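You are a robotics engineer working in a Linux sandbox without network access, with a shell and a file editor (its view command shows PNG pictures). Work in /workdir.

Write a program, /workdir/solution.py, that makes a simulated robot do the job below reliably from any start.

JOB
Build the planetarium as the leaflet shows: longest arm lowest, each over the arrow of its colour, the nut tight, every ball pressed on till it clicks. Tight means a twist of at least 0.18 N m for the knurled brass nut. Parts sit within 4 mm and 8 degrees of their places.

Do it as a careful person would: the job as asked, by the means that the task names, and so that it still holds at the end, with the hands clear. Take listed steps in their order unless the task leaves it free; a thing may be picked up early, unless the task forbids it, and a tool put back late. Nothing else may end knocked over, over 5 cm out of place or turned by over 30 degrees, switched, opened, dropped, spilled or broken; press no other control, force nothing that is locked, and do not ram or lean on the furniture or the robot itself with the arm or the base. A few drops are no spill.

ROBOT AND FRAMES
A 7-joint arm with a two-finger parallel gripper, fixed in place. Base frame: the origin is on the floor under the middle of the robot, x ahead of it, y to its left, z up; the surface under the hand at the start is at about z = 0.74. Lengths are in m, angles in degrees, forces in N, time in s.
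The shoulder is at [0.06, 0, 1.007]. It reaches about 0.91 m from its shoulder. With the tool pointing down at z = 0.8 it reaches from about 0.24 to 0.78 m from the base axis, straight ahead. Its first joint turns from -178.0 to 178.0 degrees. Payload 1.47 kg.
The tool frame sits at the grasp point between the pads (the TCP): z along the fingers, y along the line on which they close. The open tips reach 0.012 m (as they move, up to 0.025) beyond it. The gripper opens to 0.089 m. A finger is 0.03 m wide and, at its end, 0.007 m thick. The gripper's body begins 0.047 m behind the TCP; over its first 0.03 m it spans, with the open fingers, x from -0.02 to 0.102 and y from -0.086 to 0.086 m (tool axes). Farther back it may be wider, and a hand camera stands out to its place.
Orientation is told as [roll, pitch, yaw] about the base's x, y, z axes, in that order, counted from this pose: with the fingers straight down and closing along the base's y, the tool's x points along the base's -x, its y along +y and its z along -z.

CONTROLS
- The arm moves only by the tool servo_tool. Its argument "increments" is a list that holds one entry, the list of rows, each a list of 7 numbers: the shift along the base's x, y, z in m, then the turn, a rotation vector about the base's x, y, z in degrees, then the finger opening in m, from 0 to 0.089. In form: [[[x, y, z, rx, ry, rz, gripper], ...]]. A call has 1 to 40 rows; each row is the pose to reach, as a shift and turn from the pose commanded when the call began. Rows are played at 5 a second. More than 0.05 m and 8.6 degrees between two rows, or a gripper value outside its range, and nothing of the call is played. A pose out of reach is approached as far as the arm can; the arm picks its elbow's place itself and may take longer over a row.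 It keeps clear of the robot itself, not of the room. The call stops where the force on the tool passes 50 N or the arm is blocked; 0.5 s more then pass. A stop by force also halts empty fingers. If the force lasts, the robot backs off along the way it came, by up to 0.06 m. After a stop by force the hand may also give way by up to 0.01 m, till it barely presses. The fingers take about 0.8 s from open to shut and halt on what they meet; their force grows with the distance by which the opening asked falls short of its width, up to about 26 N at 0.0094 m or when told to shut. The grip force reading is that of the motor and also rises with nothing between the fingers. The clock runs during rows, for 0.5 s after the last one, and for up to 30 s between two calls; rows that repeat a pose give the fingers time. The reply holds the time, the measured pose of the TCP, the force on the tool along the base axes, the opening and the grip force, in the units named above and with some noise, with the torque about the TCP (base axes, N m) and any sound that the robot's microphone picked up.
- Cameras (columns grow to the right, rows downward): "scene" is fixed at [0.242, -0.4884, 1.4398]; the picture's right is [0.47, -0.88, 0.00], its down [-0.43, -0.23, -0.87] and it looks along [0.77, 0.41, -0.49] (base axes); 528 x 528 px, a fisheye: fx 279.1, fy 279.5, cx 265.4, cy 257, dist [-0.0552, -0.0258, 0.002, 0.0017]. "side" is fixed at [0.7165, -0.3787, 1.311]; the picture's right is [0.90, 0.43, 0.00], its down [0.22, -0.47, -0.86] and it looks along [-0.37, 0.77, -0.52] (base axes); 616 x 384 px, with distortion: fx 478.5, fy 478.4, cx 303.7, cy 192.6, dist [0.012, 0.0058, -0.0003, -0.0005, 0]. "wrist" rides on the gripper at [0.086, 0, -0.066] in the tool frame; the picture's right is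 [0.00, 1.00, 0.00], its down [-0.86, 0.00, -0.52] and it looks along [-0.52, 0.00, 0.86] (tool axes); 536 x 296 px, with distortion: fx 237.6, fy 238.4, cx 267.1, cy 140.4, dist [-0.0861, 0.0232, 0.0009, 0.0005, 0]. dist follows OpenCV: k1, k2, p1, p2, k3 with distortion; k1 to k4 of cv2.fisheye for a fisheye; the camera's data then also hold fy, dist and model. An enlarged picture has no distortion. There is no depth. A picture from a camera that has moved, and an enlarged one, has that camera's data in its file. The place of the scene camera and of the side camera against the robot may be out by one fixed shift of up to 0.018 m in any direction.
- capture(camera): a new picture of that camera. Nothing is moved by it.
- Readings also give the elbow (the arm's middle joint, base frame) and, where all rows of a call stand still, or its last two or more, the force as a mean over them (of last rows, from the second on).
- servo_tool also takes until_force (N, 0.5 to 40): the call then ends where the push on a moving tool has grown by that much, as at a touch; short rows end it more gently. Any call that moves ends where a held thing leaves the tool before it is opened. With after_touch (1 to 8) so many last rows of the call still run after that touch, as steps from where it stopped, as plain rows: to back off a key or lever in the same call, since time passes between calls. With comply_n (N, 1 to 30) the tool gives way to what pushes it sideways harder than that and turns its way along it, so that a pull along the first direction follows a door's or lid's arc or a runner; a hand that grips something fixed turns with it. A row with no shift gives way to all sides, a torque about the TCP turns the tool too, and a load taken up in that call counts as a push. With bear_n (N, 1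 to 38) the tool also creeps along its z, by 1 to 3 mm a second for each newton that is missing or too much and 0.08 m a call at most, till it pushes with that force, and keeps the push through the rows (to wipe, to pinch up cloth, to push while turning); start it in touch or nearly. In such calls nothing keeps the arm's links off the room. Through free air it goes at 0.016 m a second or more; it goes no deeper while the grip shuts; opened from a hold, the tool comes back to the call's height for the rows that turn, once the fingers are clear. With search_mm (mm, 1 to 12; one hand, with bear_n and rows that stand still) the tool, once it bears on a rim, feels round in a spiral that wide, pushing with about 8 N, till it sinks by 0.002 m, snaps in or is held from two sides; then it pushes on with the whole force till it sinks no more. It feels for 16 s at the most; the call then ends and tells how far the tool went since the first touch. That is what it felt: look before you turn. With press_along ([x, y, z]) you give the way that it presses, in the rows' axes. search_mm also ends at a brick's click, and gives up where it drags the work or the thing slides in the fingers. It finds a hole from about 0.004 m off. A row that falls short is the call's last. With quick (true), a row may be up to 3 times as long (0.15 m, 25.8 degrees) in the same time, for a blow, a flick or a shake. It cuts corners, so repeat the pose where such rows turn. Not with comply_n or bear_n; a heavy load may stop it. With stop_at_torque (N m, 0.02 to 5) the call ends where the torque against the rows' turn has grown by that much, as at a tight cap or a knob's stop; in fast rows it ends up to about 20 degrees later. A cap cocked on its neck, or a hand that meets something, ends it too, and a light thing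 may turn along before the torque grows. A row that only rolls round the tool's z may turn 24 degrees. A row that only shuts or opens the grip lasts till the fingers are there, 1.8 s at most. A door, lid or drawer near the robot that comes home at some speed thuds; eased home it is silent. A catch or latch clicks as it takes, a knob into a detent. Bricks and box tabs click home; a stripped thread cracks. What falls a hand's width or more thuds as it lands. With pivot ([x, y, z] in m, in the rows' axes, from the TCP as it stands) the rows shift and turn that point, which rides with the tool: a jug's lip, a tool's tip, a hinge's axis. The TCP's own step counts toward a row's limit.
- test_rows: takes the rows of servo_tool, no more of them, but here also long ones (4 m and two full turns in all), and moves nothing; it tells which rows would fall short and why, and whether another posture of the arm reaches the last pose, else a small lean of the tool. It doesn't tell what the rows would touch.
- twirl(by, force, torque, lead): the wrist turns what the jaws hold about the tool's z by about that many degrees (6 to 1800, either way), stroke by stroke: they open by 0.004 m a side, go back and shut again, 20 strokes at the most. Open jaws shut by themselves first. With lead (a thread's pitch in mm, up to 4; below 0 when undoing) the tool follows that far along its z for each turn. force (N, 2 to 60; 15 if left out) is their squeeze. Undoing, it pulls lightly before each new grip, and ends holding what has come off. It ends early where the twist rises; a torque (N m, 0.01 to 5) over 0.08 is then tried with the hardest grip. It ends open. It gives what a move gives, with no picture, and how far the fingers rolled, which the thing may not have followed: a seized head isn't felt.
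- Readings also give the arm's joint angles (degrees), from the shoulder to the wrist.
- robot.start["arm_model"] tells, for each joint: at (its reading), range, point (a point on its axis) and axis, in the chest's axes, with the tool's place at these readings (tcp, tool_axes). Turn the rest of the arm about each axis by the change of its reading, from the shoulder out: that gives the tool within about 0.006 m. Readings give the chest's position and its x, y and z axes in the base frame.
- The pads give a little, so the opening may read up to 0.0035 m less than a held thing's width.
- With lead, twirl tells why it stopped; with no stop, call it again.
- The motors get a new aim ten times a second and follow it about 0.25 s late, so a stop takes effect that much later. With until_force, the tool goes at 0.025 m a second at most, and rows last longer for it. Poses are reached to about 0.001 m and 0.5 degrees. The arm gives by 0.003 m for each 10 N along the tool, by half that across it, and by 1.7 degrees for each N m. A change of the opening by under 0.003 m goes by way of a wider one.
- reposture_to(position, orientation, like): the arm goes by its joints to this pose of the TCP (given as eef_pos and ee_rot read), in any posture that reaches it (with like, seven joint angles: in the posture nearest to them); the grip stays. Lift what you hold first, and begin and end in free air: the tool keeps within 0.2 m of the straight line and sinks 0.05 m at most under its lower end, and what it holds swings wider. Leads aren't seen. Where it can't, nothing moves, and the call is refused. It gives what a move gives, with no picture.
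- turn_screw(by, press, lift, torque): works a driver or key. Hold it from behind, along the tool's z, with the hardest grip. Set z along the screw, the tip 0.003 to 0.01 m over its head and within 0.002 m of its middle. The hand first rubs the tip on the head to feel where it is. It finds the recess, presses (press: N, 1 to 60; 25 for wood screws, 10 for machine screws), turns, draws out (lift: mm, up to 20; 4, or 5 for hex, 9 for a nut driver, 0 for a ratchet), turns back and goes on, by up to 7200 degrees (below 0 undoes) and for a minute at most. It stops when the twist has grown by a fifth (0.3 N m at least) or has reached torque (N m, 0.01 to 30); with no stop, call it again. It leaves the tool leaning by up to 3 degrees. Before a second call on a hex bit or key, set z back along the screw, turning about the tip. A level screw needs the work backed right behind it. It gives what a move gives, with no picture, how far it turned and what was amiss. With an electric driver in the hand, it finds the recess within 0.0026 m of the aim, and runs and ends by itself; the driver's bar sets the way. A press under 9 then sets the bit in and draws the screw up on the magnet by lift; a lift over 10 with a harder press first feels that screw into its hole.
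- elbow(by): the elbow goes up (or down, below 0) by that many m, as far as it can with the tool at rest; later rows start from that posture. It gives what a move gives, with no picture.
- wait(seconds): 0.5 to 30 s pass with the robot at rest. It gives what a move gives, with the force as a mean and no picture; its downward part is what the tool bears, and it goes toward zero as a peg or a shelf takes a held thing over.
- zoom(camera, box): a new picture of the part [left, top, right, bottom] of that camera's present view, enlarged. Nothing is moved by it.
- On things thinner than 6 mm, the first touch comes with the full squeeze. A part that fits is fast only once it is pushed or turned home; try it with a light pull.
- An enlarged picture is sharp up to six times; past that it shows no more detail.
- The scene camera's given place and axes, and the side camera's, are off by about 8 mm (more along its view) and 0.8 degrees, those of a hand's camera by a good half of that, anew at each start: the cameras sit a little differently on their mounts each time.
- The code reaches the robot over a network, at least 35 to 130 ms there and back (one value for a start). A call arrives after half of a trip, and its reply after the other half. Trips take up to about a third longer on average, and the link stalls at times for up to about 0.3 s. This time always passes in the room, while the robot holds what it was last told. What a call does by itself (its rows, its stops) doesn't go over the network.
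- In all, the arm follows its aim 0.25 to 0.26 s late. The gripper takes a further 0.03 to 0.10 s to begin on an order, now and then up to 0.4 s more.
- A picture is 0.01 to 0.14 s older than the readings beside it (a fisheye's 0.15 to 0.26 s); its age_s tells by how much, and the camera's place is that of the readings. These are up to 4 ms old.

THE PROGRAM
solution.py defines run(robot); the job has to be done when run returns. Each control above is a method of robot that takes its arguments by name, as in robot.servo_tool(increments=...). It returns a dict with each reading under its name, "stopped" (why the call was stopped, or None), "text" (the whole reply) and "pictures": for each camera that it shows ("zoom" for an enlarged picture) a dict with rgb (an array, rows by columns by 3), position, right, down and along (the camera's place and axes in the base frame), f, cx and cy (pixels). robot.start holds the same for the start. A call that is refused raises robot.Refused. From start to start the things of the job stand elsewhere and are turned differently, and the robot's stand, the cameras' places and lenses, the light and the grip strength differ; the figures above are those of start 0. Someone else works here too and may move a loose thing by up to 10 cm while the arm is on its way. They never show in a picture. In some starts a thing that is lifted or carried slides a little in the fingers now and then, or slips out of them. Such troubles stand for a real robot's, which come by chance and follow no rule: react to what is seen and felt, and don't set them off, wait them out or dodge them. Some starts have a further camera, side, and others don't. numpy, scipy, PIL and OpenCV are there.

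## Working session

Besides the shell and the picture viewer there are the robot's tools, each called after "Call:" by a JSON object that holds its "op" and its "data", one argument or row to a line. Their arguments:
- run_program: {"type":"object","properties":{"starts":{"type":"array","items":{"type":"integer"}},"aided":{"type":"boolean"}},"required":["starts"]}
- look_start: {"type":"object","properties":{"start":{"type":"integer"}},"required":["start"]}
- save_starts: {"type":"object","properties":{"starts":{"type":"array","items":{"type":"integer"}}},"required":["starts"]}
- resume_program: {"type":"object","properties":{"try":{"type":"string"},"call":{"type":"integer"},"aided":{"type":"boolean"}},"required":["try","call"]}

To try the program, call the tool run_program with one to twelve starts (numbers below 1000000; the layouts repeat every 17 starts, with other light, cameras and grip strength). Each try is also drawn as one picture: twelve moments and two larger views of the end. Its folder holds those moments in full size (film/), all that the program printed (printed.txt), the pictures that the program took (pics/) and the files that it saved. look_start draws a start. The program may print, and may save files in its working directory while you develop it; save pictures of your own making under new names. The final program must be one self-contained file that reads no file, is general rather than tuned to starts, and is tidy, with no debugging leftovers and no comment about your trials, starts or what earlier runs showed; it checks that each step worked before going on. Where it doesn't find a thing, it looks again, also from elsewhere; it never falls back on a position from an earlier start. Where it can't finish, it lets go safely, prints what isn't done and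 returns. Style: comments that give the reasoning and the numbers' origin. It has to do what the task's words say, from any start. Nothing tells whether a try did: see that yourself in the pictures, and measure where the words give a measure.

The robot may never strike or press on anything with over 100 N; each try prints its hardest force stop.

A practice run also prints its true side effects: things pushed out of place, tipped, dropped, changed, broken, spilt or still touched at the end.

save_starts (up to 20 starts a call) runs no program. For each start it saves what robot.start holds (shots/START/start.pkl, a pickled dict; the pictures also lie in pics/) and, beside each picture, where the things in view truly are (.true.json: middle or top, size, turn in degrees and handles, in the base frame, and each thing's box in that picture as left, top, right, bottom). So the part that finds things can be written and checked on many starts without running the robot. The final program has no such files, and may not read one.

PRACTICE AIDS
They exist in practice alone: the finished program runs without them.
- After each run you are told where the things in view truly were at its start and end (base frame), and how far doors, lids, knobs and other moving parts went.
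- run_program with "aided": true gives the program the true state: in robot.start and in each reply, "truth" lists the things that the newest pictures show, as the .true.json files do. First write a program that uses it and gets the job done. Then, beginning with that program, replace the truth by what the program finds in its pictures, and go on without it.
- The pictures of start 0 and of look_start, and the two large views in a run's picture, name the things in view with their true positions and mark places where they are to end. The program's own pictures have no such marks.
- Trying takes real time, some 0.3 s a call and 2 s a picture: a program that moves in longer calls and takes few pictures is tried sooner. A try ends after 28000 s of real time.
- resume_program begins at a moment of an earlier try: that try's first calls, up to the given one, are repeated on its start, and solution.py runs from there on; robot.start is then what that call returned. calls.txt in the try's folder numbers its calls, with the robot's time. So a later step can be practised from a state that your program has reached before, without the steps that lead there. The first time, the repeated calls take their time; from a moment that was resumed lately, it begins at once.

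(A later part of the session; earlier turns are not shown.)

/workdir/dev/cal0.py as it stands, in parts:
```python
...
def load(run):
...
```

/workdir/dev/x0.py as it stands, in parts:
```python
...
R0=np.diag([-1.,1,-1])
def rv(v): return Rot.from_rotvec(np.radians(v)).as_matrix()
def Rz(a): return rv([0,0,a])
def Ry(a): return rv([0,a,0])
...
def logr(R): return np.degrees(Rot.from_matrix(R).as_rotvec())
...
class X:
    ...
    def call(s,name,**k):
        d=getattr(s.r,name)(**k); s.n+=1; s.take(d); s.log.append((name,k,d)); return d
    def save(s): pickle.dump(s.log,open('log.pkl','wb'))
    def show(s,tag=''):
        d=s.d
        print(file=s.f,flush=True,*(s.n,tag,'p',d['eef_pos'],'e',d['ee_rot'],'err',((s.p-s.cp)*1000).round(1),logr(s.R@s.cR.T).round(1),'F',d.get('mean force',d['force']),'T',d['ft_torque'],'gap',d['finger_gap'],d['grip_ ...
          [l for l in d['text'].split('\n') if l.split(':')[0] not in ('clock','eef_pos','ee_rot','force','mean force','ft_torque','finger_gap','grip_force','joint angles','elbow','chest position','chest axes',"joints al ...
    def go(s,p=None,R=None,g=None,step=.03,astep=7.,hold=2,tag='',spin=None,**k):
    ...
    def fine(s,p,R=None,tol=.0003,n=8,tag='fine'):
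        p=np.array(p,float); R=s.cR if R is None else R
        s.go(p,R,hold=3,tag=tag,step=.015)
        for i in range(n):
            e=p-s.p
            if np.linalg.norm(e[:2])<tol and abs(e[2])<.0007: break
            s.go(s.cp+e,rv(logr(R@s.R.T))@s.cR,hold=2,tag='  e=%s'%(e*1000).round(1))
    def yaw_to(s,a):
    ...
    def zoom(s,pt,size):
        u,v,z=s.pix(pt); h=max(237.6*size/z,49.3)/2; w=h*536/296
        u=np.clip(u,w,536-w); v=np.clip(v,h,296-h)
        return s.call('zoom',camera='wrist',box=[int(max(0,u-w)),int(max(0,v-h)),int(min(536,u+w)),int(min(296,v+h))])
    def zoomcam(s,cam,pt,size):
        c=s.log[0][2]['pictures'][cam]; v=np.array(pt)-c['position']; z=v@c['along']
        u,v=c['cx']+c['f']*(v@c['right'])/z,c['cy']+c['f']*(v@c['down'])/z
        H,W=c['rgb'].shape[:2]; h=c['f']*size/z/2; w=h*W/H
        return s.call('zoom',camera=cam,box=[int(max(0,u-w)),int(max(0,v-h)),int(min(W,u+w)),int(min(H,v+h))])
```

```bash
cd /workdir; cat runs/006*/out.txt | sed 's/ e \[[^]]*\]//; s/T \[[^]]*\]//; s/  */ /g; s/, /,/g' | cut -c1-190; python3 dev/mont.py 006 4 s0.75 1-200
```

```text
1 p [0.4028,0.2513,1.0188] err [ 2.8 1.3 -1.2] [-0.1 0. -0.2] F [-0.13,0.58,0.25] gap 0.0887 0.0 []
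2 p [0.2466,0.3481,0.9668] err [ 0.2 -0. 0.8] [ 0.1 -0. -0. ] F [-0.16,0.07,0.02] gap 0.0299 0.0 []
3 fine p [0.246,0.3485,0.7755] err [-0.4 0.4 -0.5] [ 0.1 -0. -0. ] F [0.22,-0.17,-0.24] gap 0.0299 0.0 []
4 e=[ 0.4 -0.4 0.5] p [0.2466,0.3482,0.7766] err [-0.2 0.4 0.1] [ 0.2 -0. -0.1] F [-0.04,-0.04,-0.12] gap 0.0299 0.0 []
5 down p [0.247,0.3484,0.767] err [0.2 0.6 0.5] [ 0.2 0.1 -0.1] F [0.19,0.09,-0.11] gap 0.0299 0.0 []
7 shut p [0.247,0.3484,0.767] err [0.2 0.6 0.5] [ 0.2 0.1 -0.1] F [0.05,-0.19,0.01] gap 0.01 27.3 []
9 lift p [0.2462,0.3458,0.9554] err [-0.6 -2. -1.1] [ 0.2 -0. -0.1] F [-0.17,-0.68,0.09] gap 0.01 28.1 []
11 p [0.333,0.5111,0.9546] err [-0.6 2.8 -1.4] [-0. -0.1 0. ] F [0.37,0.42,-0.23] gap 0.01 27.8 []
12 fine p [0.3347,0.507,0.9084] err [ 1.1 -1.3 0.4] [-0. -0.1 0. ] F [0.09,-0.22,-0.39] gap 0.01 28.0 []
13 e=[-1.1 1.3 -0.4] p [0.3334,0.5093,0.9086] err [ 1. -0.3 1. ] [0.1 0.1 0.1] F [-0.49,0.08,-0.39] gap 0.01 27.7 []
14 e=[ 0.2 -1. -0.6] p [0.3332,0.5089,0.9074] err [0.6 0.3 0.4] [ 0.2 -0.1 0.1] F [0.09,-0.29,-0.12] gap 0.01 27.7 []
15 e=[ 0.4 -0.6 0.6] p [0.3336,0.508,0.9083] err [ 0.6 -0.1 0.7] [ 0.3 -0.3 0.2] F [0.14,0.23,-0.21] gap 0.01 27.9 []
16 e=[-0. 0.3 -0.3] p [0.3337,0.508,0.9081] err [ 0.7 -0.4 0.8] [0. 0.1 0.2] F [0.14,-0.25,-0.15] gap 0.01 28.0 []
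17 e=[-0.1 0.3 -0.1] p [0.333,0.5091,0.908] err [0.2 0.4 0.8] [ 0.1 -0.1 -0.3] F [-0.22,0.55,-0.1] gap 0.01 27.6 []
18 e=[ 0.6 -0.8 0. ] p [0.3335,0.5081,0.908] err [0.1 0.2 0.8] [ 0.1 -0.3 -0.2] F [-0.08,0.35,-0.01] gap 0.01 27.6 []
20 in p [0.3337,0.5079,0.9048] err [ 0.3 -0. -0.4] [ 0.1 -0.2 -0.2] F [0.14,0.22,-0.11] gap 0.01 27.8 []
21 in p [0.3335,0.5079,0.9039] err [ 0.1 -0. 0.7] [ 0.1 -0.2 -0.2] F [0.19,0.1,-0.39] gap 0.01 28.2 []
22 in p [0.3336,0.5079,0.9012] err [ 0.2 -0. -0. ] [ 0.1 -0.3 -0.2] F [0.36,0.11,-0.35] gap 0.01 27.8 []
23 in p [0.3336,0.508,0.8992] err [ 0.2 0.1 -0. ] [ 0.1 -0.3 -0.2] F [0.25,-0.24,-0.27] gap 0.01 27.8 []
24 in p [0.3337,0.5079,0.8965] err [ 0.3 -0. -0.7] [ 0.1 -0.3 -0.2] F [-0.22,-0.34,-0.12] gap 0.01 28.0 []
25 in p [0.3326,0.5084,0.8955] err [-0.8 0.5 0.3] [ 0.1 -0.3 -0.2] F [-0.01,0.17,-0.49] gap 0.01 27.8 []
26 in p [0.3327,0.5084,0.8935] err [-0.7 0.5 0.3] [ 0.1 -0.3 -0.2] F [0.21,0.08,0.16] gap 0.01 27.9 []
27 in p [0.3335,0.5076,0.891] err [ 0.1 -0.3 -0.2] [ 0.1 0.1 -0.2] F [0.23,-0.18,-0.57] gap 0.01 28.4 []
28 in p [0.3335,0.5076,0.8898] err [ 0.1 -0.3 0.6] [ 0.1 0.1 -0.2] F [0.12,0.06,0.11] gap 0.01 28.2 []
30 seat p [0.3335,0.5075,0.8007] err [ 0.1 -0.4 11.5] [ 0.1 -0.1 -0. ] F [1.1,0.2,1.0] gap 0.01 28.0 STOP stopped in row 20: the force on the tool changed by as much as was asked; the comman
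32 open p [0.3325,0.5075,0.8016] err [-1. 0. 0.4] [0. 0. 0.] F [-0.19,-0.22,0.0] gap 0.0303 0.1 []
33 p [0.3316,0.5102,0.9804] err [-1.9 2.7 -0.8] [0. 0. 0.] F [-0.07,-0.19,0.61] gap 0.0303 0.0 []
34 p [0.5125,0.3637,1.004] err [-1.4 -1.1 -1.1] [ 0.1 -0.2 -0. ] F [-0.08,0.14,0.34] gap 0.0399 0.0 []
35 fine p [0.5136,0.3664,0.7868] err [-0.3 1.6 1.7] [-0.1 -0.1 0. ] F [-0.37,0.66,4.09] gap 0.0406 0.0 []
36 e=[ 0.3 -1.6 -1.7] p [0.5143,0.3646,0.7855] err [0.1 1.4 2.1] [-0.1 -0.2 -0.1] F [-0.3,0.96,2.9] gap 0.0406 0.1 []
37 e=[-0.4 0.2 -0.4] p [0.5138,0.3645,0.7847] err [-0. 1.1 1.7] [-0.2 -0.2 -0.2] F [-0.51,0.44,2.63] gap 0.0406 0.1 []
38 e=[0.1 0.3 0.4] p [0.5143,0.3645,0.7845] err [0.4 0.8 1.1] [-0.3 -0.2 -0.3] F [-0.55,0.75,2.16] gap 0.0406 0.1 []
39 e=[-0.4 0.3 0.6] p [0.5133,0.3648,0.7854] err [-0.2 0.8 1.4] [ 0. -0.1 -0.1] F [-0.53,1.08,2.16] gap 0.0406 0.0 []
40 e=[ 0.6 0. -0.3] p [0.5132,0.365,0.7853] err [-0.9 1. 1.6] [-0.2 0.1 0.1] F [-0.86,1.08,2.12] gap 0.0406 0.0 []
41 e=[ 0.7 -0.2 -0.2] p [0.5142,0.3647,0.7863] err [-0.6 0.9 2.8] [-0.1 -0.2 -0.2] F [-0.47,0.79,2.15] gap 0.0406 0.0 []
42 e=[-0.3 0.1 -1.2] p [0.514,0.3641,0.7843] err [-0.5 0.2 2. ] [ 0.2 -0.1 0. ] F [-0.93,0.54,2.86] gap 0.0406 0.1 []
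43 e=[-0.1 0.7 0.8] p [0.5144,0.3653,0.7851] err [-0. 0.7 2. ] [-0.2 0.1 0.2] F [-0.47,1.0,2.23] gap 0.0406 0.1 []
44 fine p [0.5165,0.3676,0.7749] err [2.6 2.8 6.8] [-0.1 -0.4 0.3] F [2.15,2.39,7.47] gap 0.0415 1.4 []
45 e=[-2.6 -2.8 -6.8] p [0.514,0.3658,0.7705] err [2.7 3.8 9.2] [ 0.3 -0.7 0. ] F [2.05,2.85,10.42] gap 0.0449 10.1 []
46 e=[-0.1 -1. -2.4] p [0.5143,0.3655,0.7698] err [ 3.1 4.5 10.9] [ 0.6 -0.7 -0.2] F [1.27,3.48,12.81] gap 0.0449 11.1 []
47 e=[-0.4 -0.7 -1.7] p [0.5139,0.3649,0.7686] err [ 3.1 4.6 11.4] [ 0.8 -0.4 0.1] F [0.88,4.63,13.49] gap 0.0462 13.0 []
49 shut p [0.5143,0.3635,0.7697] err [ 3.5 3.2 12.5] [ 0.5 -0.7 0.1] F [1.69,3.54,14.72] gap 0.0446 18.6 []
51 p [0.5144,0.363,0.8348] err [ 3.6 2.7 -122.4] [ 0.4 -0.7 -0.1] F [1.7,0.7,2.9] gap 0.0151 0.0 STOP stopped in row 4: the held thing left the tool; the commanded pose is now the measured o
53 p [0.2727,0.5701,0.944] err [-3.5 -2.3 -7. ] [-0.5 0.6 -0. ] F [-0.34,0.39,-0.21] gap 0.0151 0.0 []
54 fine p [0.2744,0.571,0.9062] err [-1.8 -1.4 -5.3] [-0.6 0.6 0.1] F [0.12,0.06,-0.19] gap 0.0151 0.1 []
55 e=[1.8 1.4 5.3] p [0.2738,0.5726,0.9107] err [-4.2 -1.1 -6.1] [-0.8 0.6 0.1] F [-0.33,0.17,-0.31] gap 0.0151 0.1 []
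56 e=[ 2.4 -0.2 0.8] p [0.277,0.5725,0.9107] err [-3.3 -1. -6.9] [-0.6 0.4 0.1] F [0.34,0.18,-0.06] gap 0.0151 0.1 []
57 e=[-0.8 -0.1 0.8] p [0.2762,0.5717,0.9115] err [-3.3 -1.7 -6.9] [-0.6 0.6 0.2] F [-0.12,0.02,0.12] gap 0.0151 0.0 []
58 e=[-0. 0.7 0. ] p [0.2762,0.5718,0.9116] err [-3.3 -2.2 -6.8] [-0.5 0.8 0.3] F [0.31,-0.26,-0.02] gap 0.0151 0.0 []
59 e=[-0. 0.6 -0.1] p [0.2764,0.5723,0.9115] err [-3.1 -2.3 -6.8] [-0.6 0.5 -0.1] F [0.74,0.18,0.26] gap 0.0151 0.1 []
62 press p [0.2766,0.5728,0.9104] err [-2.9 -1.8 -7.3] [-0.5 0.6 -0.1] F [-0.17,0.08,-0.12] gap 0.0151 0.0 []
63 press p [0.2766,0.5728,0.9105] err [-2.9 -1.8 -6.6] [-0.5 0.6 -0.1] F [0.01,-0.05,-0.22] gap 0.0151 0.2 []
64 press p [0.2766,0.5724,0.9093] err [-2.9 -2.2 -7.2] [-0.6 0.5 -0.1] F [0.16,-0.1,-0.19] gap 0.0151 0.0 []
65 press p [0.2763,0.572,0.9092] err [-3.2 -2.6 -6.7] [-0.5 0.6 -0.1] F [-0.08,0.07,-0.04] gap 0.0151 0.1 []
66 press p [0.2762,0.5722,0.9084] err [-3.3 -2.4 -6.9] [-0.6 0.5 -0.1] F [-0.18,0.11,-0.1] gap 0.0151 0.1 []
67 press p [0.2762,0.5723,0.9074] err [-3.3 -2.3 -7.3] [-0.5 0.6 -0.1] F [-0.08,-0.04,0.08] gap 0.0151 0.1 []
68 press p [0.2763,0.5722,0.9066] err [-3.2 -2.4 -7.5] [-0.5 0.6 -0.1] F [-0.02,-0.04,-0.13] gap 0.0151 0.0 []
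69 press p [0.2763,0.5723,0.9067] err [-3.2 -2.3 -6.8] [-0.5 0.6 -0.1] F [0.1,0.06,-0.03] gap 0.0151 0.0 []
70 press p [0.2775,0.5722,0.9065] err [-2. -2.4 -6.4] [-0.5 0.6 -0.1] F [0.15,0.19,0.09] gap 0.0151 0.0 []
71 press p [0.2765,0.5724,0.9055] err [-3. -2.2 -6.8] [-0.5 0.6 -0.1] F [0.14,0.11,-0.07] gap 0.0151 0.1 []
72 press p [0.2765,0.5724,0.9056] err [-3. -2.2 -6.1] [-0.5 0.6 -0.1] F [-0.19,0.28,0.16] gap 0.0151 0.0 []
73 press p [0.2765,0.5724,0.9046] err [-3. -2.2 -6.5] [-0.5 0.6 -0.1] F [-0.21,0.11,0.06] gap 0.0151 0.1 []
74 press p [0.2765,0.5723,0.9036] err [-3. -2.3 -6.9] [-0.5 0.6 -0.1] F [-0.01,-0.27,0.17] gap 0.0151 0.1 []
75 press p [0.2756,0.5729,0.9027] err [-3.9 -1.7 -7.2] [-0.5 0.6 -0.1] F [0.04,-0.1,-0.09] gap 0.0151 0.0 []
76 press p [0.2756,0.5727,0.9015] err [-3.9 -1.9 -7.8] [-0.5 0.6 -0.1] F [-0.12,-0.05,0.22] gap 0.0151 0.1 []
77 press p [0.2756,0.5728,0.9015] err [-3.9 -1.8 -7.2] [-0.5 0.6 -0.1] F [0.08,0.0,-0.1] gap 0.0151 0.1 []
78 press p [0.2755,0.5727,0.9008] err [-4. -1.9 -7.3] [-0.5 0.6 -0.1] F [-0.27,-0.3,-0.24] gap 0.0151 0.0 []
79 press p [0.2767,0.5723,0.9008] err [-2.8 -2.3 -6.7] [-0.5 0.6 -0.1] F [-0.23,0.2,-0.11] gap 0.0151 0.0 []
80 press p [0.2767,0.5723,0.9009] err [-2.8 -2.3 -6. ] [-0.5 0.6 -0.1] F [0.24,0.06,0.17] gap 0.0151 0.1 []
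81 press p [0.2767,0.5723,0.8997] err [-2.8 -2.3 -6.6] [-0.5 0.6 -0.1] F [-0.06,0.05,-0.1] gap 0.0151 0.1 []
82 press p [0.2767,0.5723,0.8997] err [-2.8 -2.3 -6. ] [-0.5 0.6 -0.1] F [0.36,0.07,0.03] gap 0.0151 0.0 []
83 press p [0.2758,0.5729,0.8988] err [-3.7 -1.7 -6.3] [-0.5 0.6 -0.1] F [-0.08,-0.16,0.0] gap 0.0151 0.0 []
86 pull p [0.2753,0.5723,0.9023] err [-4.2 -2.3 -6.8] [-0.5 0.6 -0.1] F [0.17,0.16,-0.06] gap 0.0151 0.0 []
87 p [0.2753,0.5723,0.9023] err [-4.2 -2.3 -6.8] [-0.5 0.6 -0.1] F [-0.25,0.1,-0.06] gap 0.0404 0.1 []
88 p [0.2766,0.571,0.9525] err [-2.9 -3.6 -6.6] [-0.5 0.6 -0.1] F [0.04,0.0,0.17] gap 0.0404 0.1 []
```

View /workdir/v/a.png

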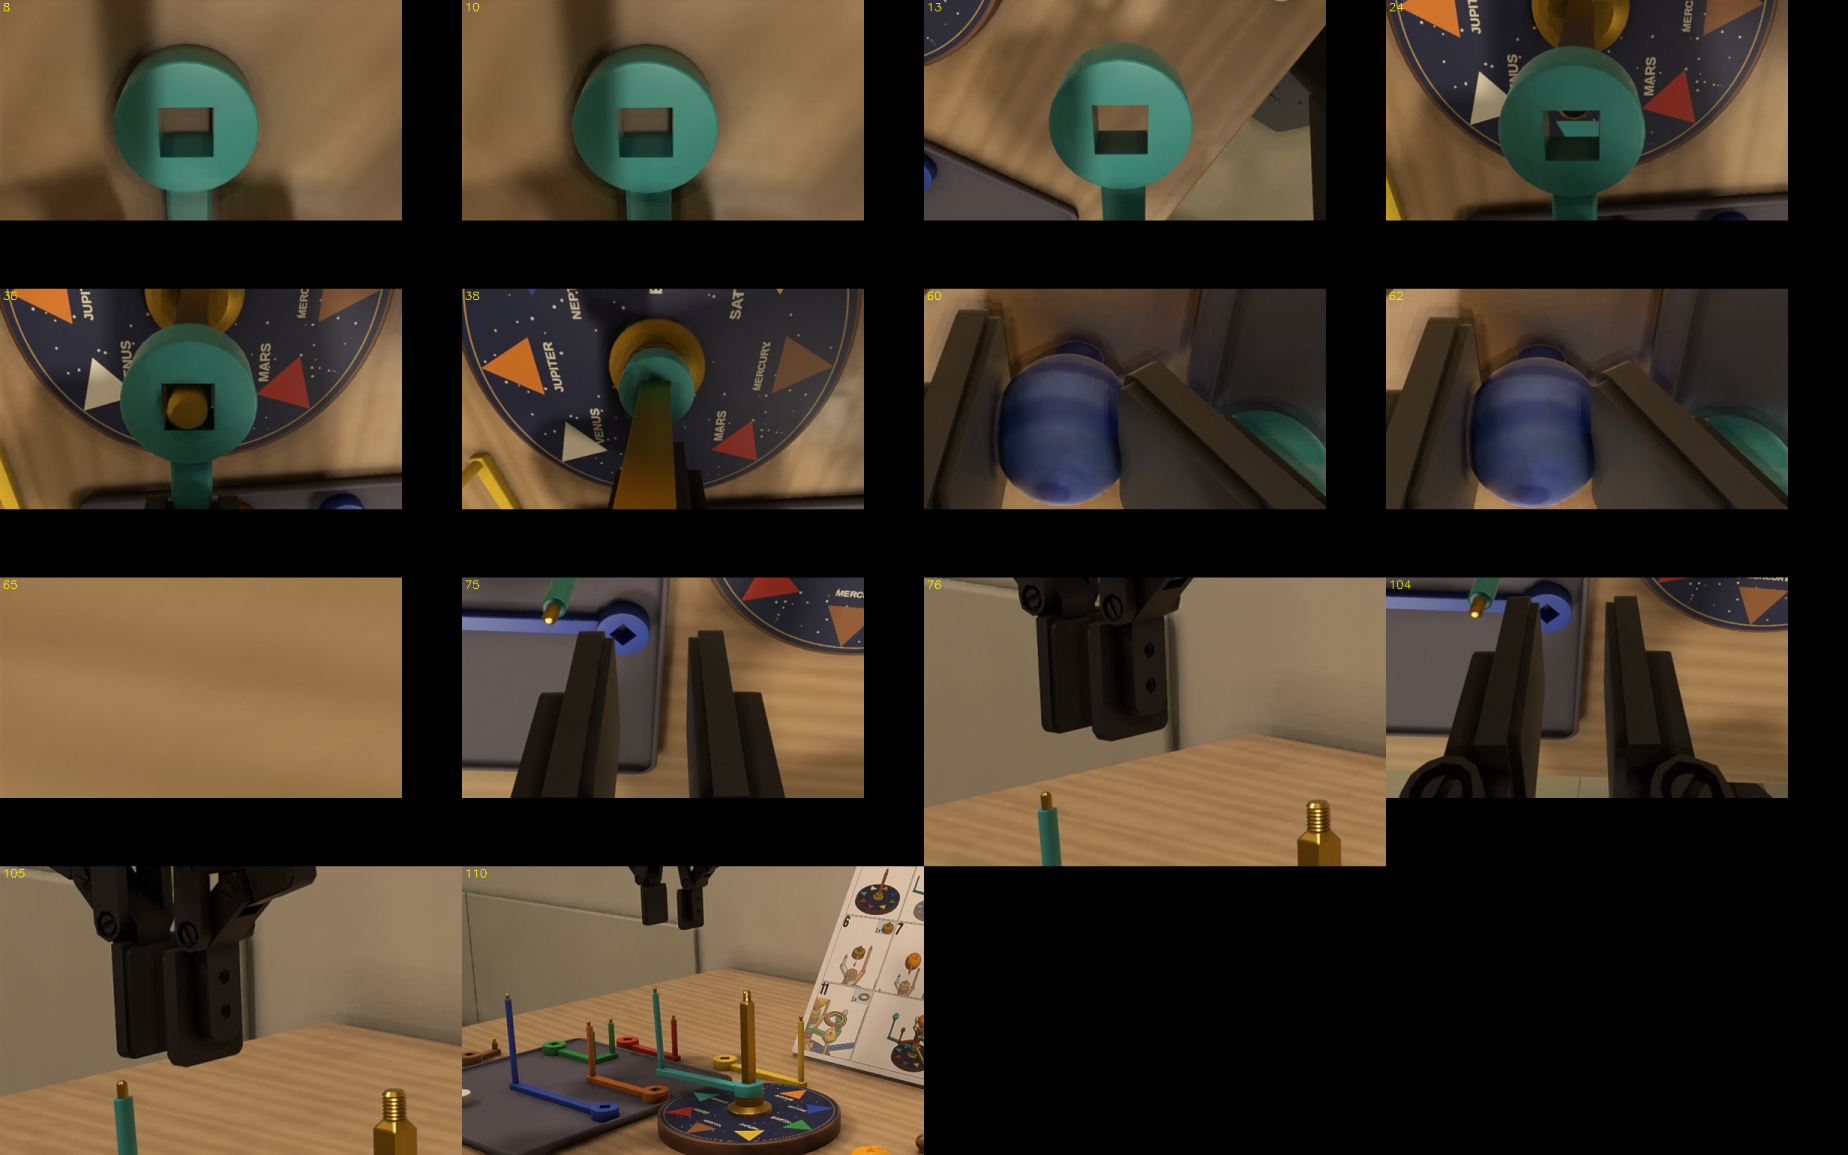

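```bash
cd /workdir; python3 - <<'E'
s=open('dev/x0.py').read()
i=s.index("        print(file=s.f"); j=s.index("    def go(")
s=s[:i]+'''        extra=[l for l in d['text'].split('\\n') if l.split(':')[0] not in ('clock','eef_pos','ee_rot','force','mean force','ft_torque','finger_gap','grip_force','joint angles','elbow','chest position','chest axes',"joints allow a turn about the tool's z of")]
        f=lambda v:','.join('%.1f'%a for a in v)
        print(s.n,tag,f(s.p*1000),'err',f((s.p-s.cp)*1000),'F',f(d.get('mean force',d['force'])),'g %.1f/%.0f'%(d['finger_gap']*1000,d['grip_force']),d['stopped'] or '',' '.join(e for e in extra if e!=d['stopped']),file=s.f,flush=True)
'''+s[j:]
s=s.replace("s.go(s.cp+e,rv(logr(R@s.R.T))@s.cR,hold=2,tag='  e=%s'%(e*1000).round(1))","s.go(s.cp+e,hold=2,tag=' ~')")
open('dev/x0.py','w').write(s)
E
cat > solution.py <<'E'
import sys; sys.path.insert(0,'/workdir/dev')
from x0 import *
def u(a): return np.array([np.cos(np.radians(a)),np.sin(np.radians(a)),0])
Z=np.array([0,0,1.])
def run(robot):
    x=X(robot); x.log[0][2]['pictures']=pickle.load(open('/workdir/shots/8/start.pkl','rb'))['pictures']
    B=np.array([0.3636,0.4748,0.74]); a=-48.14+180
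    try:
        pin=B+.1335*u(a)+.139*Z
        b=np.array([.2720,.2517,.7532]); R=Rz(-130)@R0
        x.go(b+.25*Z,R,g=.036); x.go(b+.05*Z); x.fine(b+.015*Z); x.zoom(b,.04)
        x.go(g=0.0,hold=5,tag='shut'); x.zoom(b,.04); x.go(x.cp+.2*Z); x.zoom(b+.2*Z,.04)
        x.go(pin+.07*Z); x.fine(pin+(.015+.0132+.003)*Z); x.zoom(pin+.01*Z,.04)
        x.zoomcam('side',pin,.1)
        for i in range(16):
            d=x.go(x.cp-.001*Z,tag='press',hold=3)
            if abs(d['force'][2])>14: break
        x.zoom(pin+.01*Z,.04); x.zoomcam('side',pin,.1); x.zoomcam('side',pin-.05*Z,.3)
        x.go(x.p+.002*Z,tag='pull',hold=3)
        x.go(g=.04,hold=4); x.go(x.cp+.05*Z); x.zoomcam('side',pin,.1)
    finally: x.save()
E
```

```text
(no output)
```

Call:
{"op": "resume_program", "data": {
  "try": "006_start8",
  "call": 33
}}

```text
start 8: the program ran to its end; ended at 121 s after 51 calls; force stops 0; side effects: none; picture: runs/007_start8/film.png
truly, at the start (base frame, m): star chart base middle [0.364, 0.475, 0.809], turned -48.0 degrees; blue planet arm middle [0.155, 0.563, 0.799], turned 136.0 degrees; teal planet arm middle [0.23, 0.352, 0.787], turned 167.0 degrees; yellow planet arm middle [0.362, 0.653, 0.781], turned -44.0 degrees; flat planet ring middle [0.611, 0.179, 0.758], turned -45.0 degrees; orange planet arm middle [0.218, 0.597, 0.781], turned 136.0 degrees; red planet arm middle [0.231, 0.757, 0.769], turned -45.0 degrees; green planet arm middle [0.149, 0.737, 0.771], turned -44.0 degrees; white planet arm middle [0.029, 0.588, 0.763], turned 142.0 degrees; brown planet arm middle [0.032, 0.751, 0.751], turned 57.0 degrees; blue planet middle [0.513, 0.365, 0.754], turned -25.0 degrees; teal planet middle [0.527, 0.333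, 0.759], turned 131.0 degrees; yellow planet middle [0.61, 0.416, 0.757], turned -6.0 degrees; orange planet middle [0.588, 0.03, 0.76], turned 63.0 degrees; red planet middle [0.548, 0.083, 0.755], turned 169.0 degrees; green planet middle [0.651, 0.281, 0.758], turned -62.0 degrees
truly, at the end (base frame, m): star chart base middle [0.364, 0.475, 0.809], turned -48.0 degrees; blue planet arm middle [0.155, 0.563, 0.799], turned 136.0 degrees; teal planet arm middle [0.321, 0.521, 0.818], turned 132.0 degrees; yellow planet arm middle [0.362, 0.653, 0.781], turned -44.0 degrees; flat planet ring middle [0.611, 0.179, 0.758], turned -45.0 degrees; orange planet arm middle [0.218, 0.597, 0.781], turned 136.0 degrees; red planet arm middle [0.231, 0.757, 0.769], turned -45.0 degrees; green planet arm middle [0.149, 0.737, 0.771], turned -44.0 degrees; white planet arm middle [0.029, 0.588, 0.763], turned 142.0 degrees; brown planet arm middle [0.032, 0.751, 0.751], turned 57.0 degrees; blue planet middle [0.513, 0.365, 0.754], turned -25.0 degrees; teal planet middle [0.527, 0.333, 0.759], turned 131.0 degrees; yellow planet middle [0.61, 0.416, 0.757], turned -6.0 degrees; orange planet middle [0.588, 0.03, 0.76], turned 63.0 degrees; red planet middle [0.548, 0.083, 0.755], turned 169.0 degrees; green planet middle [0.651, 0.281, 0.758], turned -62.0 degrees
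```

```bash
cd /workdir; cat runs/007*/out.txt | cut -c1-190; python3 dev/mont.py 007 3 s0.8 1-200
```

```text
1  272.4,248.0,1003.0 err 0.4,-3.7,-0.2 F -0.1,-0.3,-0.0 g 35.9/0  
2  273.4,248.3,805.1 err 1.4,-3.4,1.9 F -0.1,0.1,-0.7 g 35.9/0  
3 fine 273.8,248.7,770.3 err 1.8,-3.0,2.1 F 0.1,-0.0,0.0 g 35.9/0  
4  ~ 271.4,252.0,767.4 err 1.2,-2.7,1.3 F -0.1,0.1,0.0 g 35.9/0  
5  ~ 273.1,251.5,768.4 err 2.3,-2.9,1.5 F -0.3,-0.0,-0.3 g 35.9/0  
6  ~ 271.7,252.1,768.3 err 2.0,-2.5,1.6 F -0.4,-0.1,0.2 g 35.9/0  
7  ~ 271.8,252.1,768.3 err 1.8,-2.1,1.7 F 0.0,-0.5,-0.3 g 35.9/0  
8  ~ 271.8,252.1,768.3 err 1.6,-1.7,1.8 F 0.0,-0.1,-0.0 g 35.9/0  
9  ~ 272.4,250.7,768.4 err 2.0,-2.7,2.0 F -0.0,-0.1,0.1 g 35.9/0  
10  ~ 271.8,252.0,768.3 err 1.8,-2.4,2.1 F 0.2,-0.1,0.1 g 35.9/0  
11  ~ 271.8,252.0,768.3 err 1.6,-2.1,2.2 F -0.2,-0.1,-0.1 g 35.9/0  
13 shut 271.8,251.9,768.3 err 1.6,-2.2,2.2 F -0.1,0.1,-0.2 g 19.1/28  
15  272.4,249.9,967.1 err 2.2,-4.2,1.0 F -0.1,-0.4,0.3 g 19.1/28  
17  275.6,570.4,949.1 err 1.1,-3.8,0.1 F 0.1,0.3,-0.0 g 19.1/28  
18 fine 275.8,570.0,912.0 err 1.3,-4.2,1.8 F -0.1,0.5,-0.1 g 19.1/28  
19  ~ 275.4,575.1,910.0 err 2.2,-3.4,1.6 F 0.2,-0.2,-0.1 g 19.1/28  
20  ~ 274.4,575.4,909.9 err 2.1,-2.2,1.3 F 0.3,-0.1,0.1 g 19.1/28  
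21  ~ 275.1,574.1,910.2 err 2.6,-2.3,1.3 F 0.0,-0.1,-0.1 g 19.1/28  
22  ~ 273.2,574.7,910.2 err 1.3,-1.8,1.3 F 0.2,0.2,0.1 g 19.1/28  
23  ~ 275.3,573.8,910.2 err 2.1,-2.3,1.3 F -0.0,-0.2,-0.1 g 19.1/28  
24  ~ 274.1,574.2,910.0 err 1.7,-2.3,1.1 F 0.2,-0.4,0.0 g 19.1/28  
25  ~ 275.0,574.0,910.1 err 2.2,-2.5,1.0 F 0.0,0.4,0.0 g 19.1/28  
26  ~ 275.0,574.0,910.1 err 2.7,-2.8,0.9 F 0.2,-0.3,0.1 g 19.1/28  
29 press 274.3,574.4,909.1 err 2.0,-2.4,0.9 F 0.1,0.4,0.1 g 19.1/28  
30 press 274.3,574.4,909.1 err 2.0,-2.4,1.9 F 0.1,-0.0,-0.1 g 19.1/28  
31 press 274.4,574.6,906.8 err 2.1,-2.2,0.6 F 0.1,-0.1,-0.1 g 19.1/28  
32 press 274.1,573.4,907.2 err 1.8,-3.4,2.0 F -0.2,-0.1,-0.4 g 19.1/28  
33 press 274.1,573.7,905.8 err 1.8,-3.1,1.6 F -0.2,0.0,0.1 g 19.1/28  
34 press 274.2,573.8,903.8 err 1.9,-3.0,0.6 F -0.1,-0.2,-0.3 g 19.1/28  
35 press 274.6,574.4,903.0 err 2.3,-2.4,0.8 F -0.0,0.2,-0.1 g 19.1/28  
36 press 274.6,574.4,903.0 err 2.3,-2.4,1.8 F -0.1,-0.2,-0.2 g 19.1/28  
37 press 275.6,574.1,901.9 err 3.3,-2.7,1.7 F 0.3,0.3,-0.1 g 19.1/28  
38 press 274.3,573.4,901.0 err 2.0,-3.4,1.8 F 0.2,0.2,-0.0 g 19.1/28  
39 press 274.5,574.2,899.7 err 2.2,-2.6,1.5 F 0.2,-0.3,-0.1 g 19.1/28  
40 press 274.6,574.2,897.8 err 2.3,-2.6,0.6 F -0.0,-0.0,0.1 g 19.1/28  
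41 press 274.5,574.0,897.1 err 2.2,-2.8,0.9 F 0.1,-0.2,-0.3 g 19.1/28  
42 press 273.7,574.8,896.1 err 1.4,-2.0,0.9 F -0.1,-0.0,0.1 g 19.1/28  
43 press 273.8,574.9,895.0 err 1.5,-1.9,0.8 F -0.0,0.3,-0.1 g 19.1/28  
44 press 273.6,574.6,894.0 err 1.3,-2.2,0.8 F -0.3,-0.3,0.1 g 19.1/28  
48 pull 275.0,572.1,897.1 err 1.4,-2.5,1.1 F -0.2,0.1,0.1 g 19.1/28  
49  274.9,572.1,897.1 err 1.3,-2.5,1.1 F -0.1,0.0,0.0 g 39.8/0  
50  273.2,571.0,948.2 err -0.4,-3.6,2.2 F -0.1,-0.3,0.2 g 39.8/0  
```

View /workdir/v/a.png

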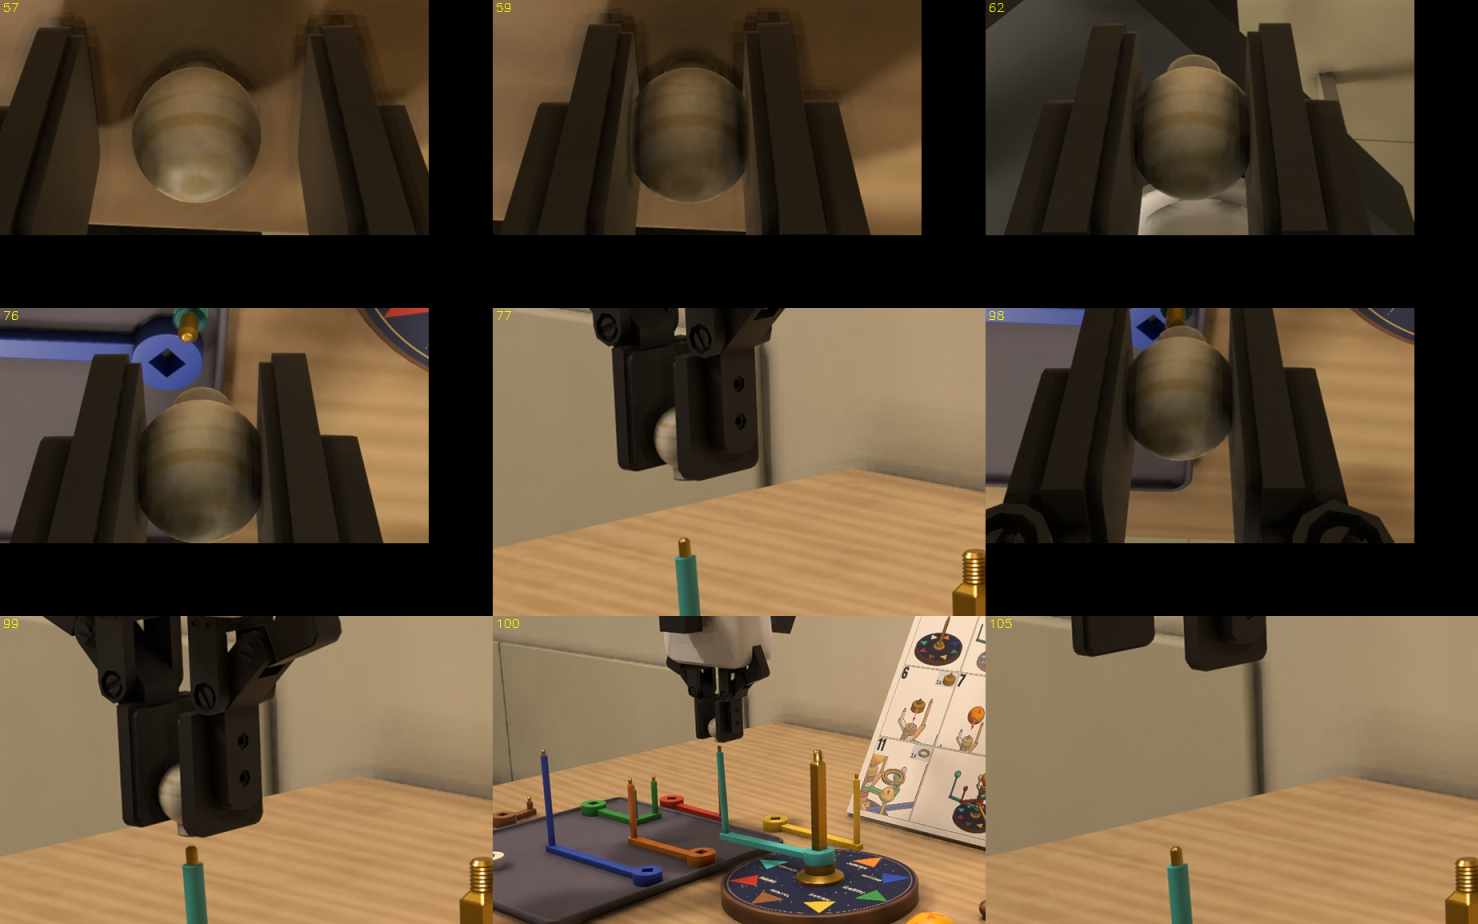

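```bash
cd /workdir; sed -n '1,2p;44p' runs/007*/calls.txt; wc -l runs/007*/calls.txt; cat > solution.py <<'E'
import sys; sys.path.insert(0,'/workdir/dev')
from x0 import *
Z=np.array([0,0,1.])
def run(robot):
    x=X(robot); x.log[0][2]['pictures']=pickle.load(open('/workdir/shots/8/start.pkl','rb'))['pictures']
    x.g=0; pin=x.p-.025*Z
    try:
        for i in range(14):
            d=x.go(x.cp-.001*Z,tag='press',hold=3)
            if abs(d['force'][2])>14: break
        x.zoom(pin+.005*Z,.04); x.zoomcam('side',pin,.1); x.zoomcam('side',pin-.05*Z,.3)
        x.go(x.p+.002*Z,tag='pull',hold=3)
        x.go(g=.04,hold=4); x.go(x.cp+.05*Z); x.zoomcam('side',pin,.1)
    finally: x.save()
E
```

```text
1 3.6 s servo_tool
2 7.7 s servo_tool
44 70.5 s servo_tool
84 runs/007_start8/calls.txt
```

Call:
{"op": "resume_program", "data": {
  "try": "007_start8",
  "call": 77
}}

```text
start 8: the program ran to its end; ended at 141 s after 21 calls; force stops 0; side effects: none; picture: runs/008_start8/film.png
truly, at the start (base frame, m): star chart base middle [0.364, 0.475, 0.809], turned -48.0 degrees; blue planet arm middle [0.155, 0.563, 0.799], turned 136.0 degrees; teal planet arm middle [0.23, 0.352, 0.787], turned 167.0 degrees; yellow planet arm middle [0.362, 0.653, 0.781], turned -44.0 degrees; flat planet ring middle [0.611, 0.179, 0.758], turned -45.0 degrees; orange planet arm middle [0.218, 0.597, 0.781], turned 136.0 degrees; red planet arm middle [0.231, 0.757, 0.769], turned -45.0 degrees; green planet arm middle [0.149, 0.737, 0.771], turned -44.0 degrees; white planet arm middle [0.029, 0.588, 0.763], turned 142.0 degrees; brown planet arm middle [0.032, 0.751, 0.751], turned 57.0 degrees; blue planet middle [0.513, 0.365, 0.754], turned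 -25.0 degrees; teal planet middle [0.527, 0.333, 0.759], turned 131.0 degrees; yellow planet middle [0.61, 0.416, 0.757], turned -6.0 degrees; orange planet middle [0.588, 0.03, 0.76], turned 63.0 degrees; red planet middle [0.548, 0.083, 0.755], turned 169.0 degrees; green planet middle [0.651, 0.281, 0.758], turned -62.0 degrees
truly, at the end (base frame, m): star chart base middle [0.364, 0.475, 0.809], turned -48.0 degrees; blue planet arm middle [0.155, 0.563, 0.799], turned 136.0 degrees; teal planet arm middle [0.32, 0.521, 0.819], turned 132.0 degrees; yellow planet arm middle [0.362, 0.653, 0.781], turned -44.0 degrees; flat planet ring middle [0.611, 0.179, 0.758], turned -45.0 degrees; orange planet arm middle [0.218, 0.597, 0.781], turned 136.0 degrees; red planet arm middle [0.231, 0.757, 0.769], turned -45.0 degrees; green planet arm middle [0.149, 0.737, 0.771], turned -44.0 degrees; white planet arm middle [0.029, 0.588, 0.763], turned 142.0 degrees; brown planet arm middle [0.032, 0.751, 0.751], turned 57.0 degrees; blue planet middle [0.513, 0.365, 0.754], turned -25.0 degrees; teal planet middle [0.527, 0.333, 0.759], turned 131.0 degrees; yellow planet middle [0.61, 0.416, 0.757], turned -6.0 degrees; orange planet middle [0.588, 0.03, 0.76], turned 63.0 degrees; red planet middle [0.548, 0.083, 0.755], turned 169.0 degrees; green planet middle [0.651, 0.281, 0.758], turned -62.0 degrees
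```

```bash
cd /workdir; cat runs/008*/out.txt | cut -c1-190; python3 dev/mont.py 008 4 s0.7 1-200
```

```text
1 press 274.6,574.3,893.5 err 0.0,0.0,1.1 F 0.1,-0.2,-0.2 g 19.2/28  
2 press 274.5,574.3,892.4 err -0.1,0.0,1.0 F 0.0,-0.0,0.0 g 19.2/28  
3 press 274.4,574.2,891.5 err -0.2,-0.1,1.1 F 0.1,0.0,-0.1 g 19.2/27  
4 press 274.4,574.2,891.6 err -0.2,-0.1,2.2 F -0.0,-0.1,0.1 g 19.2/28  
5 press 274.5,574.3,890.6 err -0.1,0.0,2.2 F 0.1,-0.1,0.1 g 19.2/28  
6 press 274.1,573.8,888.7 err -0.5,-0.5,1.3 F 0.3,-0.2,0.0 g 19.2/28  
7 press 273.2,573.9,887.3 err -1.4,-0.4,0.9 F -0.1,0.1,0.1 g 19.2/27  
8 press 273.0,573.3,886.8 err -1.6,-1.0,1.4 F -0.3,0.5,0.7 g 19.2/28  
9 press 274.0,572.8,884.9 err -0.6,-1.5,0.5 F -0.3,0.1,0.8 g 19.2/28  
10 press 274.3,574.0,884.1 err -0.3,-0.3,0.7 F 0.2,-0.2,0.4 g 19.2/28  
11 press 274.3,573.9,884.1 err -0.3,-0.4,1.7 F 0.3,-0.2,0.4 g 19.2/28  
12 press 274.4,573.6,883.2 err -0.2,-0.7,1.8 F 0.3,-0.1,0.4 g 19.2/27  
13 press 274.6,573.3,882.0 err 0.0,-1.0,1.6 F 0.5,-0.5,-0.2 g 19.2/28  
14 press 274.5,574.0,880.2 err -0.1,-0.3,0.8 F 0.6,-0.4,0.5 g 19.2/28  
18 pull 273.9,573.5,884.1 err -0.6,-0.5,1.9 F 0.6,-0.5,-0.1 g 19.2/28  
19  274.2,573.4,884.1 err -0.3,-0.6,1.9 F 0.1,0.1,-0.2 g 40.1/0  
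20  275.1,572.8,933.8 err 0.6,-1.2,1.6 F -0.0,0.1,0.1 g 40.1/0  
```

View /workdir/v/a.png

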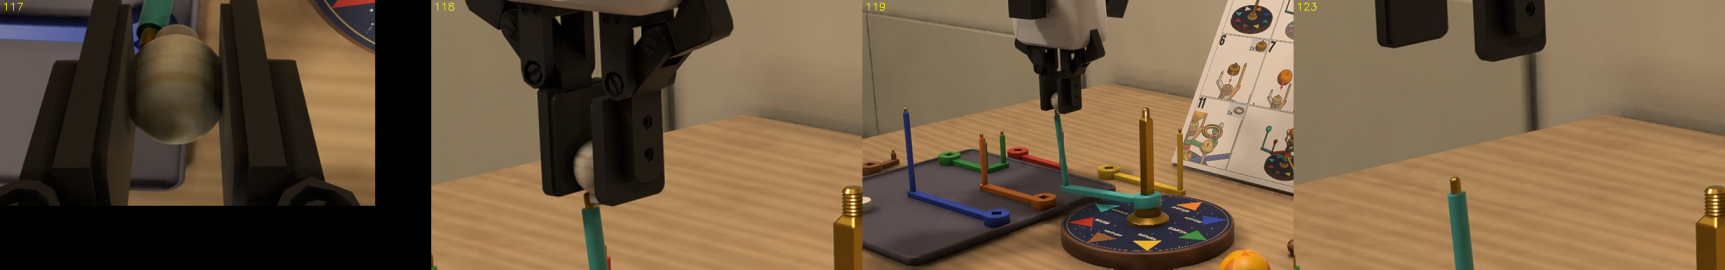

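```bash
cd /workdir; cat > solution.py <<'E'
import sys; sys.path.insert(0,'/workdir/dev')
from x0 import *
def run(robot):
    x=X(robot); t=time.time()
    try:
        x.go([.45,-.15,1.05],Rz(90)@R0)
        x.go([.45,-.1,1.1],Rz(90)@Ry(-70)@R0,hold=4)
        x.call('capture',camera='wrist')
        x.go([.45,-.1,1.1],Rz(135)@Ry(-70)@R0,hold=4)
        x.call('capture',camera='wrist')
        x.call('capture',camera='scene')
        print(time.time()-t)
    finally: x.save()
E
```

```text
(no output)
```

Call:
{"op": "run_program", "data": {
  "starts": [10]
}}

```text
start 10: the program ran to its end; ended at 11 s after 6 calls; force stops 0; side effects: none; picture: runs/009_start10/film.png
truly, at the start (base frame, m): star chart base middle [0.407, 0.406, 0.809], turned -45.0 degrees; blue planet arm middle [0.021, 0.478, 0.793], turned -53.0 degrees; teal planet arm middle [0.258, 0.33, 0.787], turned -42.0 degrees; yellow planet arm middle [0.406, 0.615, 0.781], turned -47.0 degrees; flat planet ring middle [0.646, 0.144, 0.758], turned -45.0 degrees; orange planet arm middle [0.289, 0.483, 0.775], turned 37.0 degrees; red planet arm middle [0.126, 0.682, 0.775], turned -93.0 degrees; green planet arm middle [0.314, 0.774, 0.765], turned -179.0 degrees; white planet arm middle [0.189, 0.527, 0.763], turned -77.0 degrees; brown planet arm middle [0.075, 0.532, 0.757], turned 180.0 degrees; blue planet middle [0.692, 0.079, 0.754], turned -8.0 degrees; teal planet middle [0.402, 0.216, 0.754], turned -100.0 degrees; yellow planet middle [0.599, 0.262, 0.761], turned 30.0 degrees; orange planet middle [0.501, 0.217, 0.766], turned 71.0 degrees; red planet middle [0.363, 0.283, 0.75], turned -125.0 degrees; green planet middle [0.755, 0.145, 0.752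], turned -65.0 degrees
truly, at the end (base frame, m): star chart base middle [0.407, 0.406, 0.809], turned -45.0 degrees; blue planet arm middle [0.021, 0.478, 0.793], turned -53.0 degrees; teal planet arm middle [0.258, 0.33, 0.787], turned -42.0 degrees; yellow planet arm middle [0.406, 0.615, 0.781], turned -47.0 degrees; flat planet ring middle [0.646, 0.144, 0.758], turned -45.0 degrees; orange planet arm middle [0.289, 0.483, 0.775], turned 37.0 degrees; red planet arm middle [0.126, 0.682, 0.775], turned -93.0 degrees; green planet arm middle [0.314, 0.774, 0.765], turned -179.0 degrees; white planet arm middle [0.189, 0.527, 0.763], turned -77.0 degrees; brown planet arm middle [0.075, 0.532, 0.757], turned 180.0 degrees; blue planet middle [0.692, 0.079, 0.754], turned -8.0 degrees; teal planet middle [0.402, 0.216, 0.754], turned -100.0 degrees; yellow planet middle [0.599, 0.262, 0.761], turned 30.0 degrees; orange planet middle [0.501, 0.217, 0.766], turned 71.0 degrees; red planet middle [0.363, 0.283, 0.75], turned -125.0 degrees; green planet middle [0.755, 0.145, 0.752], turned -65.0 degrees
13.104653120040894
```

```bash
cd /workdir; cat runs/009*/out.txt | cut -c1-190; python3 dev/mont.py 009 3 g1.3 1-200
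```

```text
1  450.0,-149.9,1049.3 err 0.0,0.1,-0.7 F 0.0,-0.4,-0.3 g 88.8/0  
2  450.3,-100.5,1100.4 err 0.3,-0.5,0.4 F 0.1,0.2,0.2 g 88.8/0  
4  450.1,-100.7,1099.9 err 0.1,-0.7,-0.1 F 0.0,-0.2,-0.1 g 88.8/0  
```

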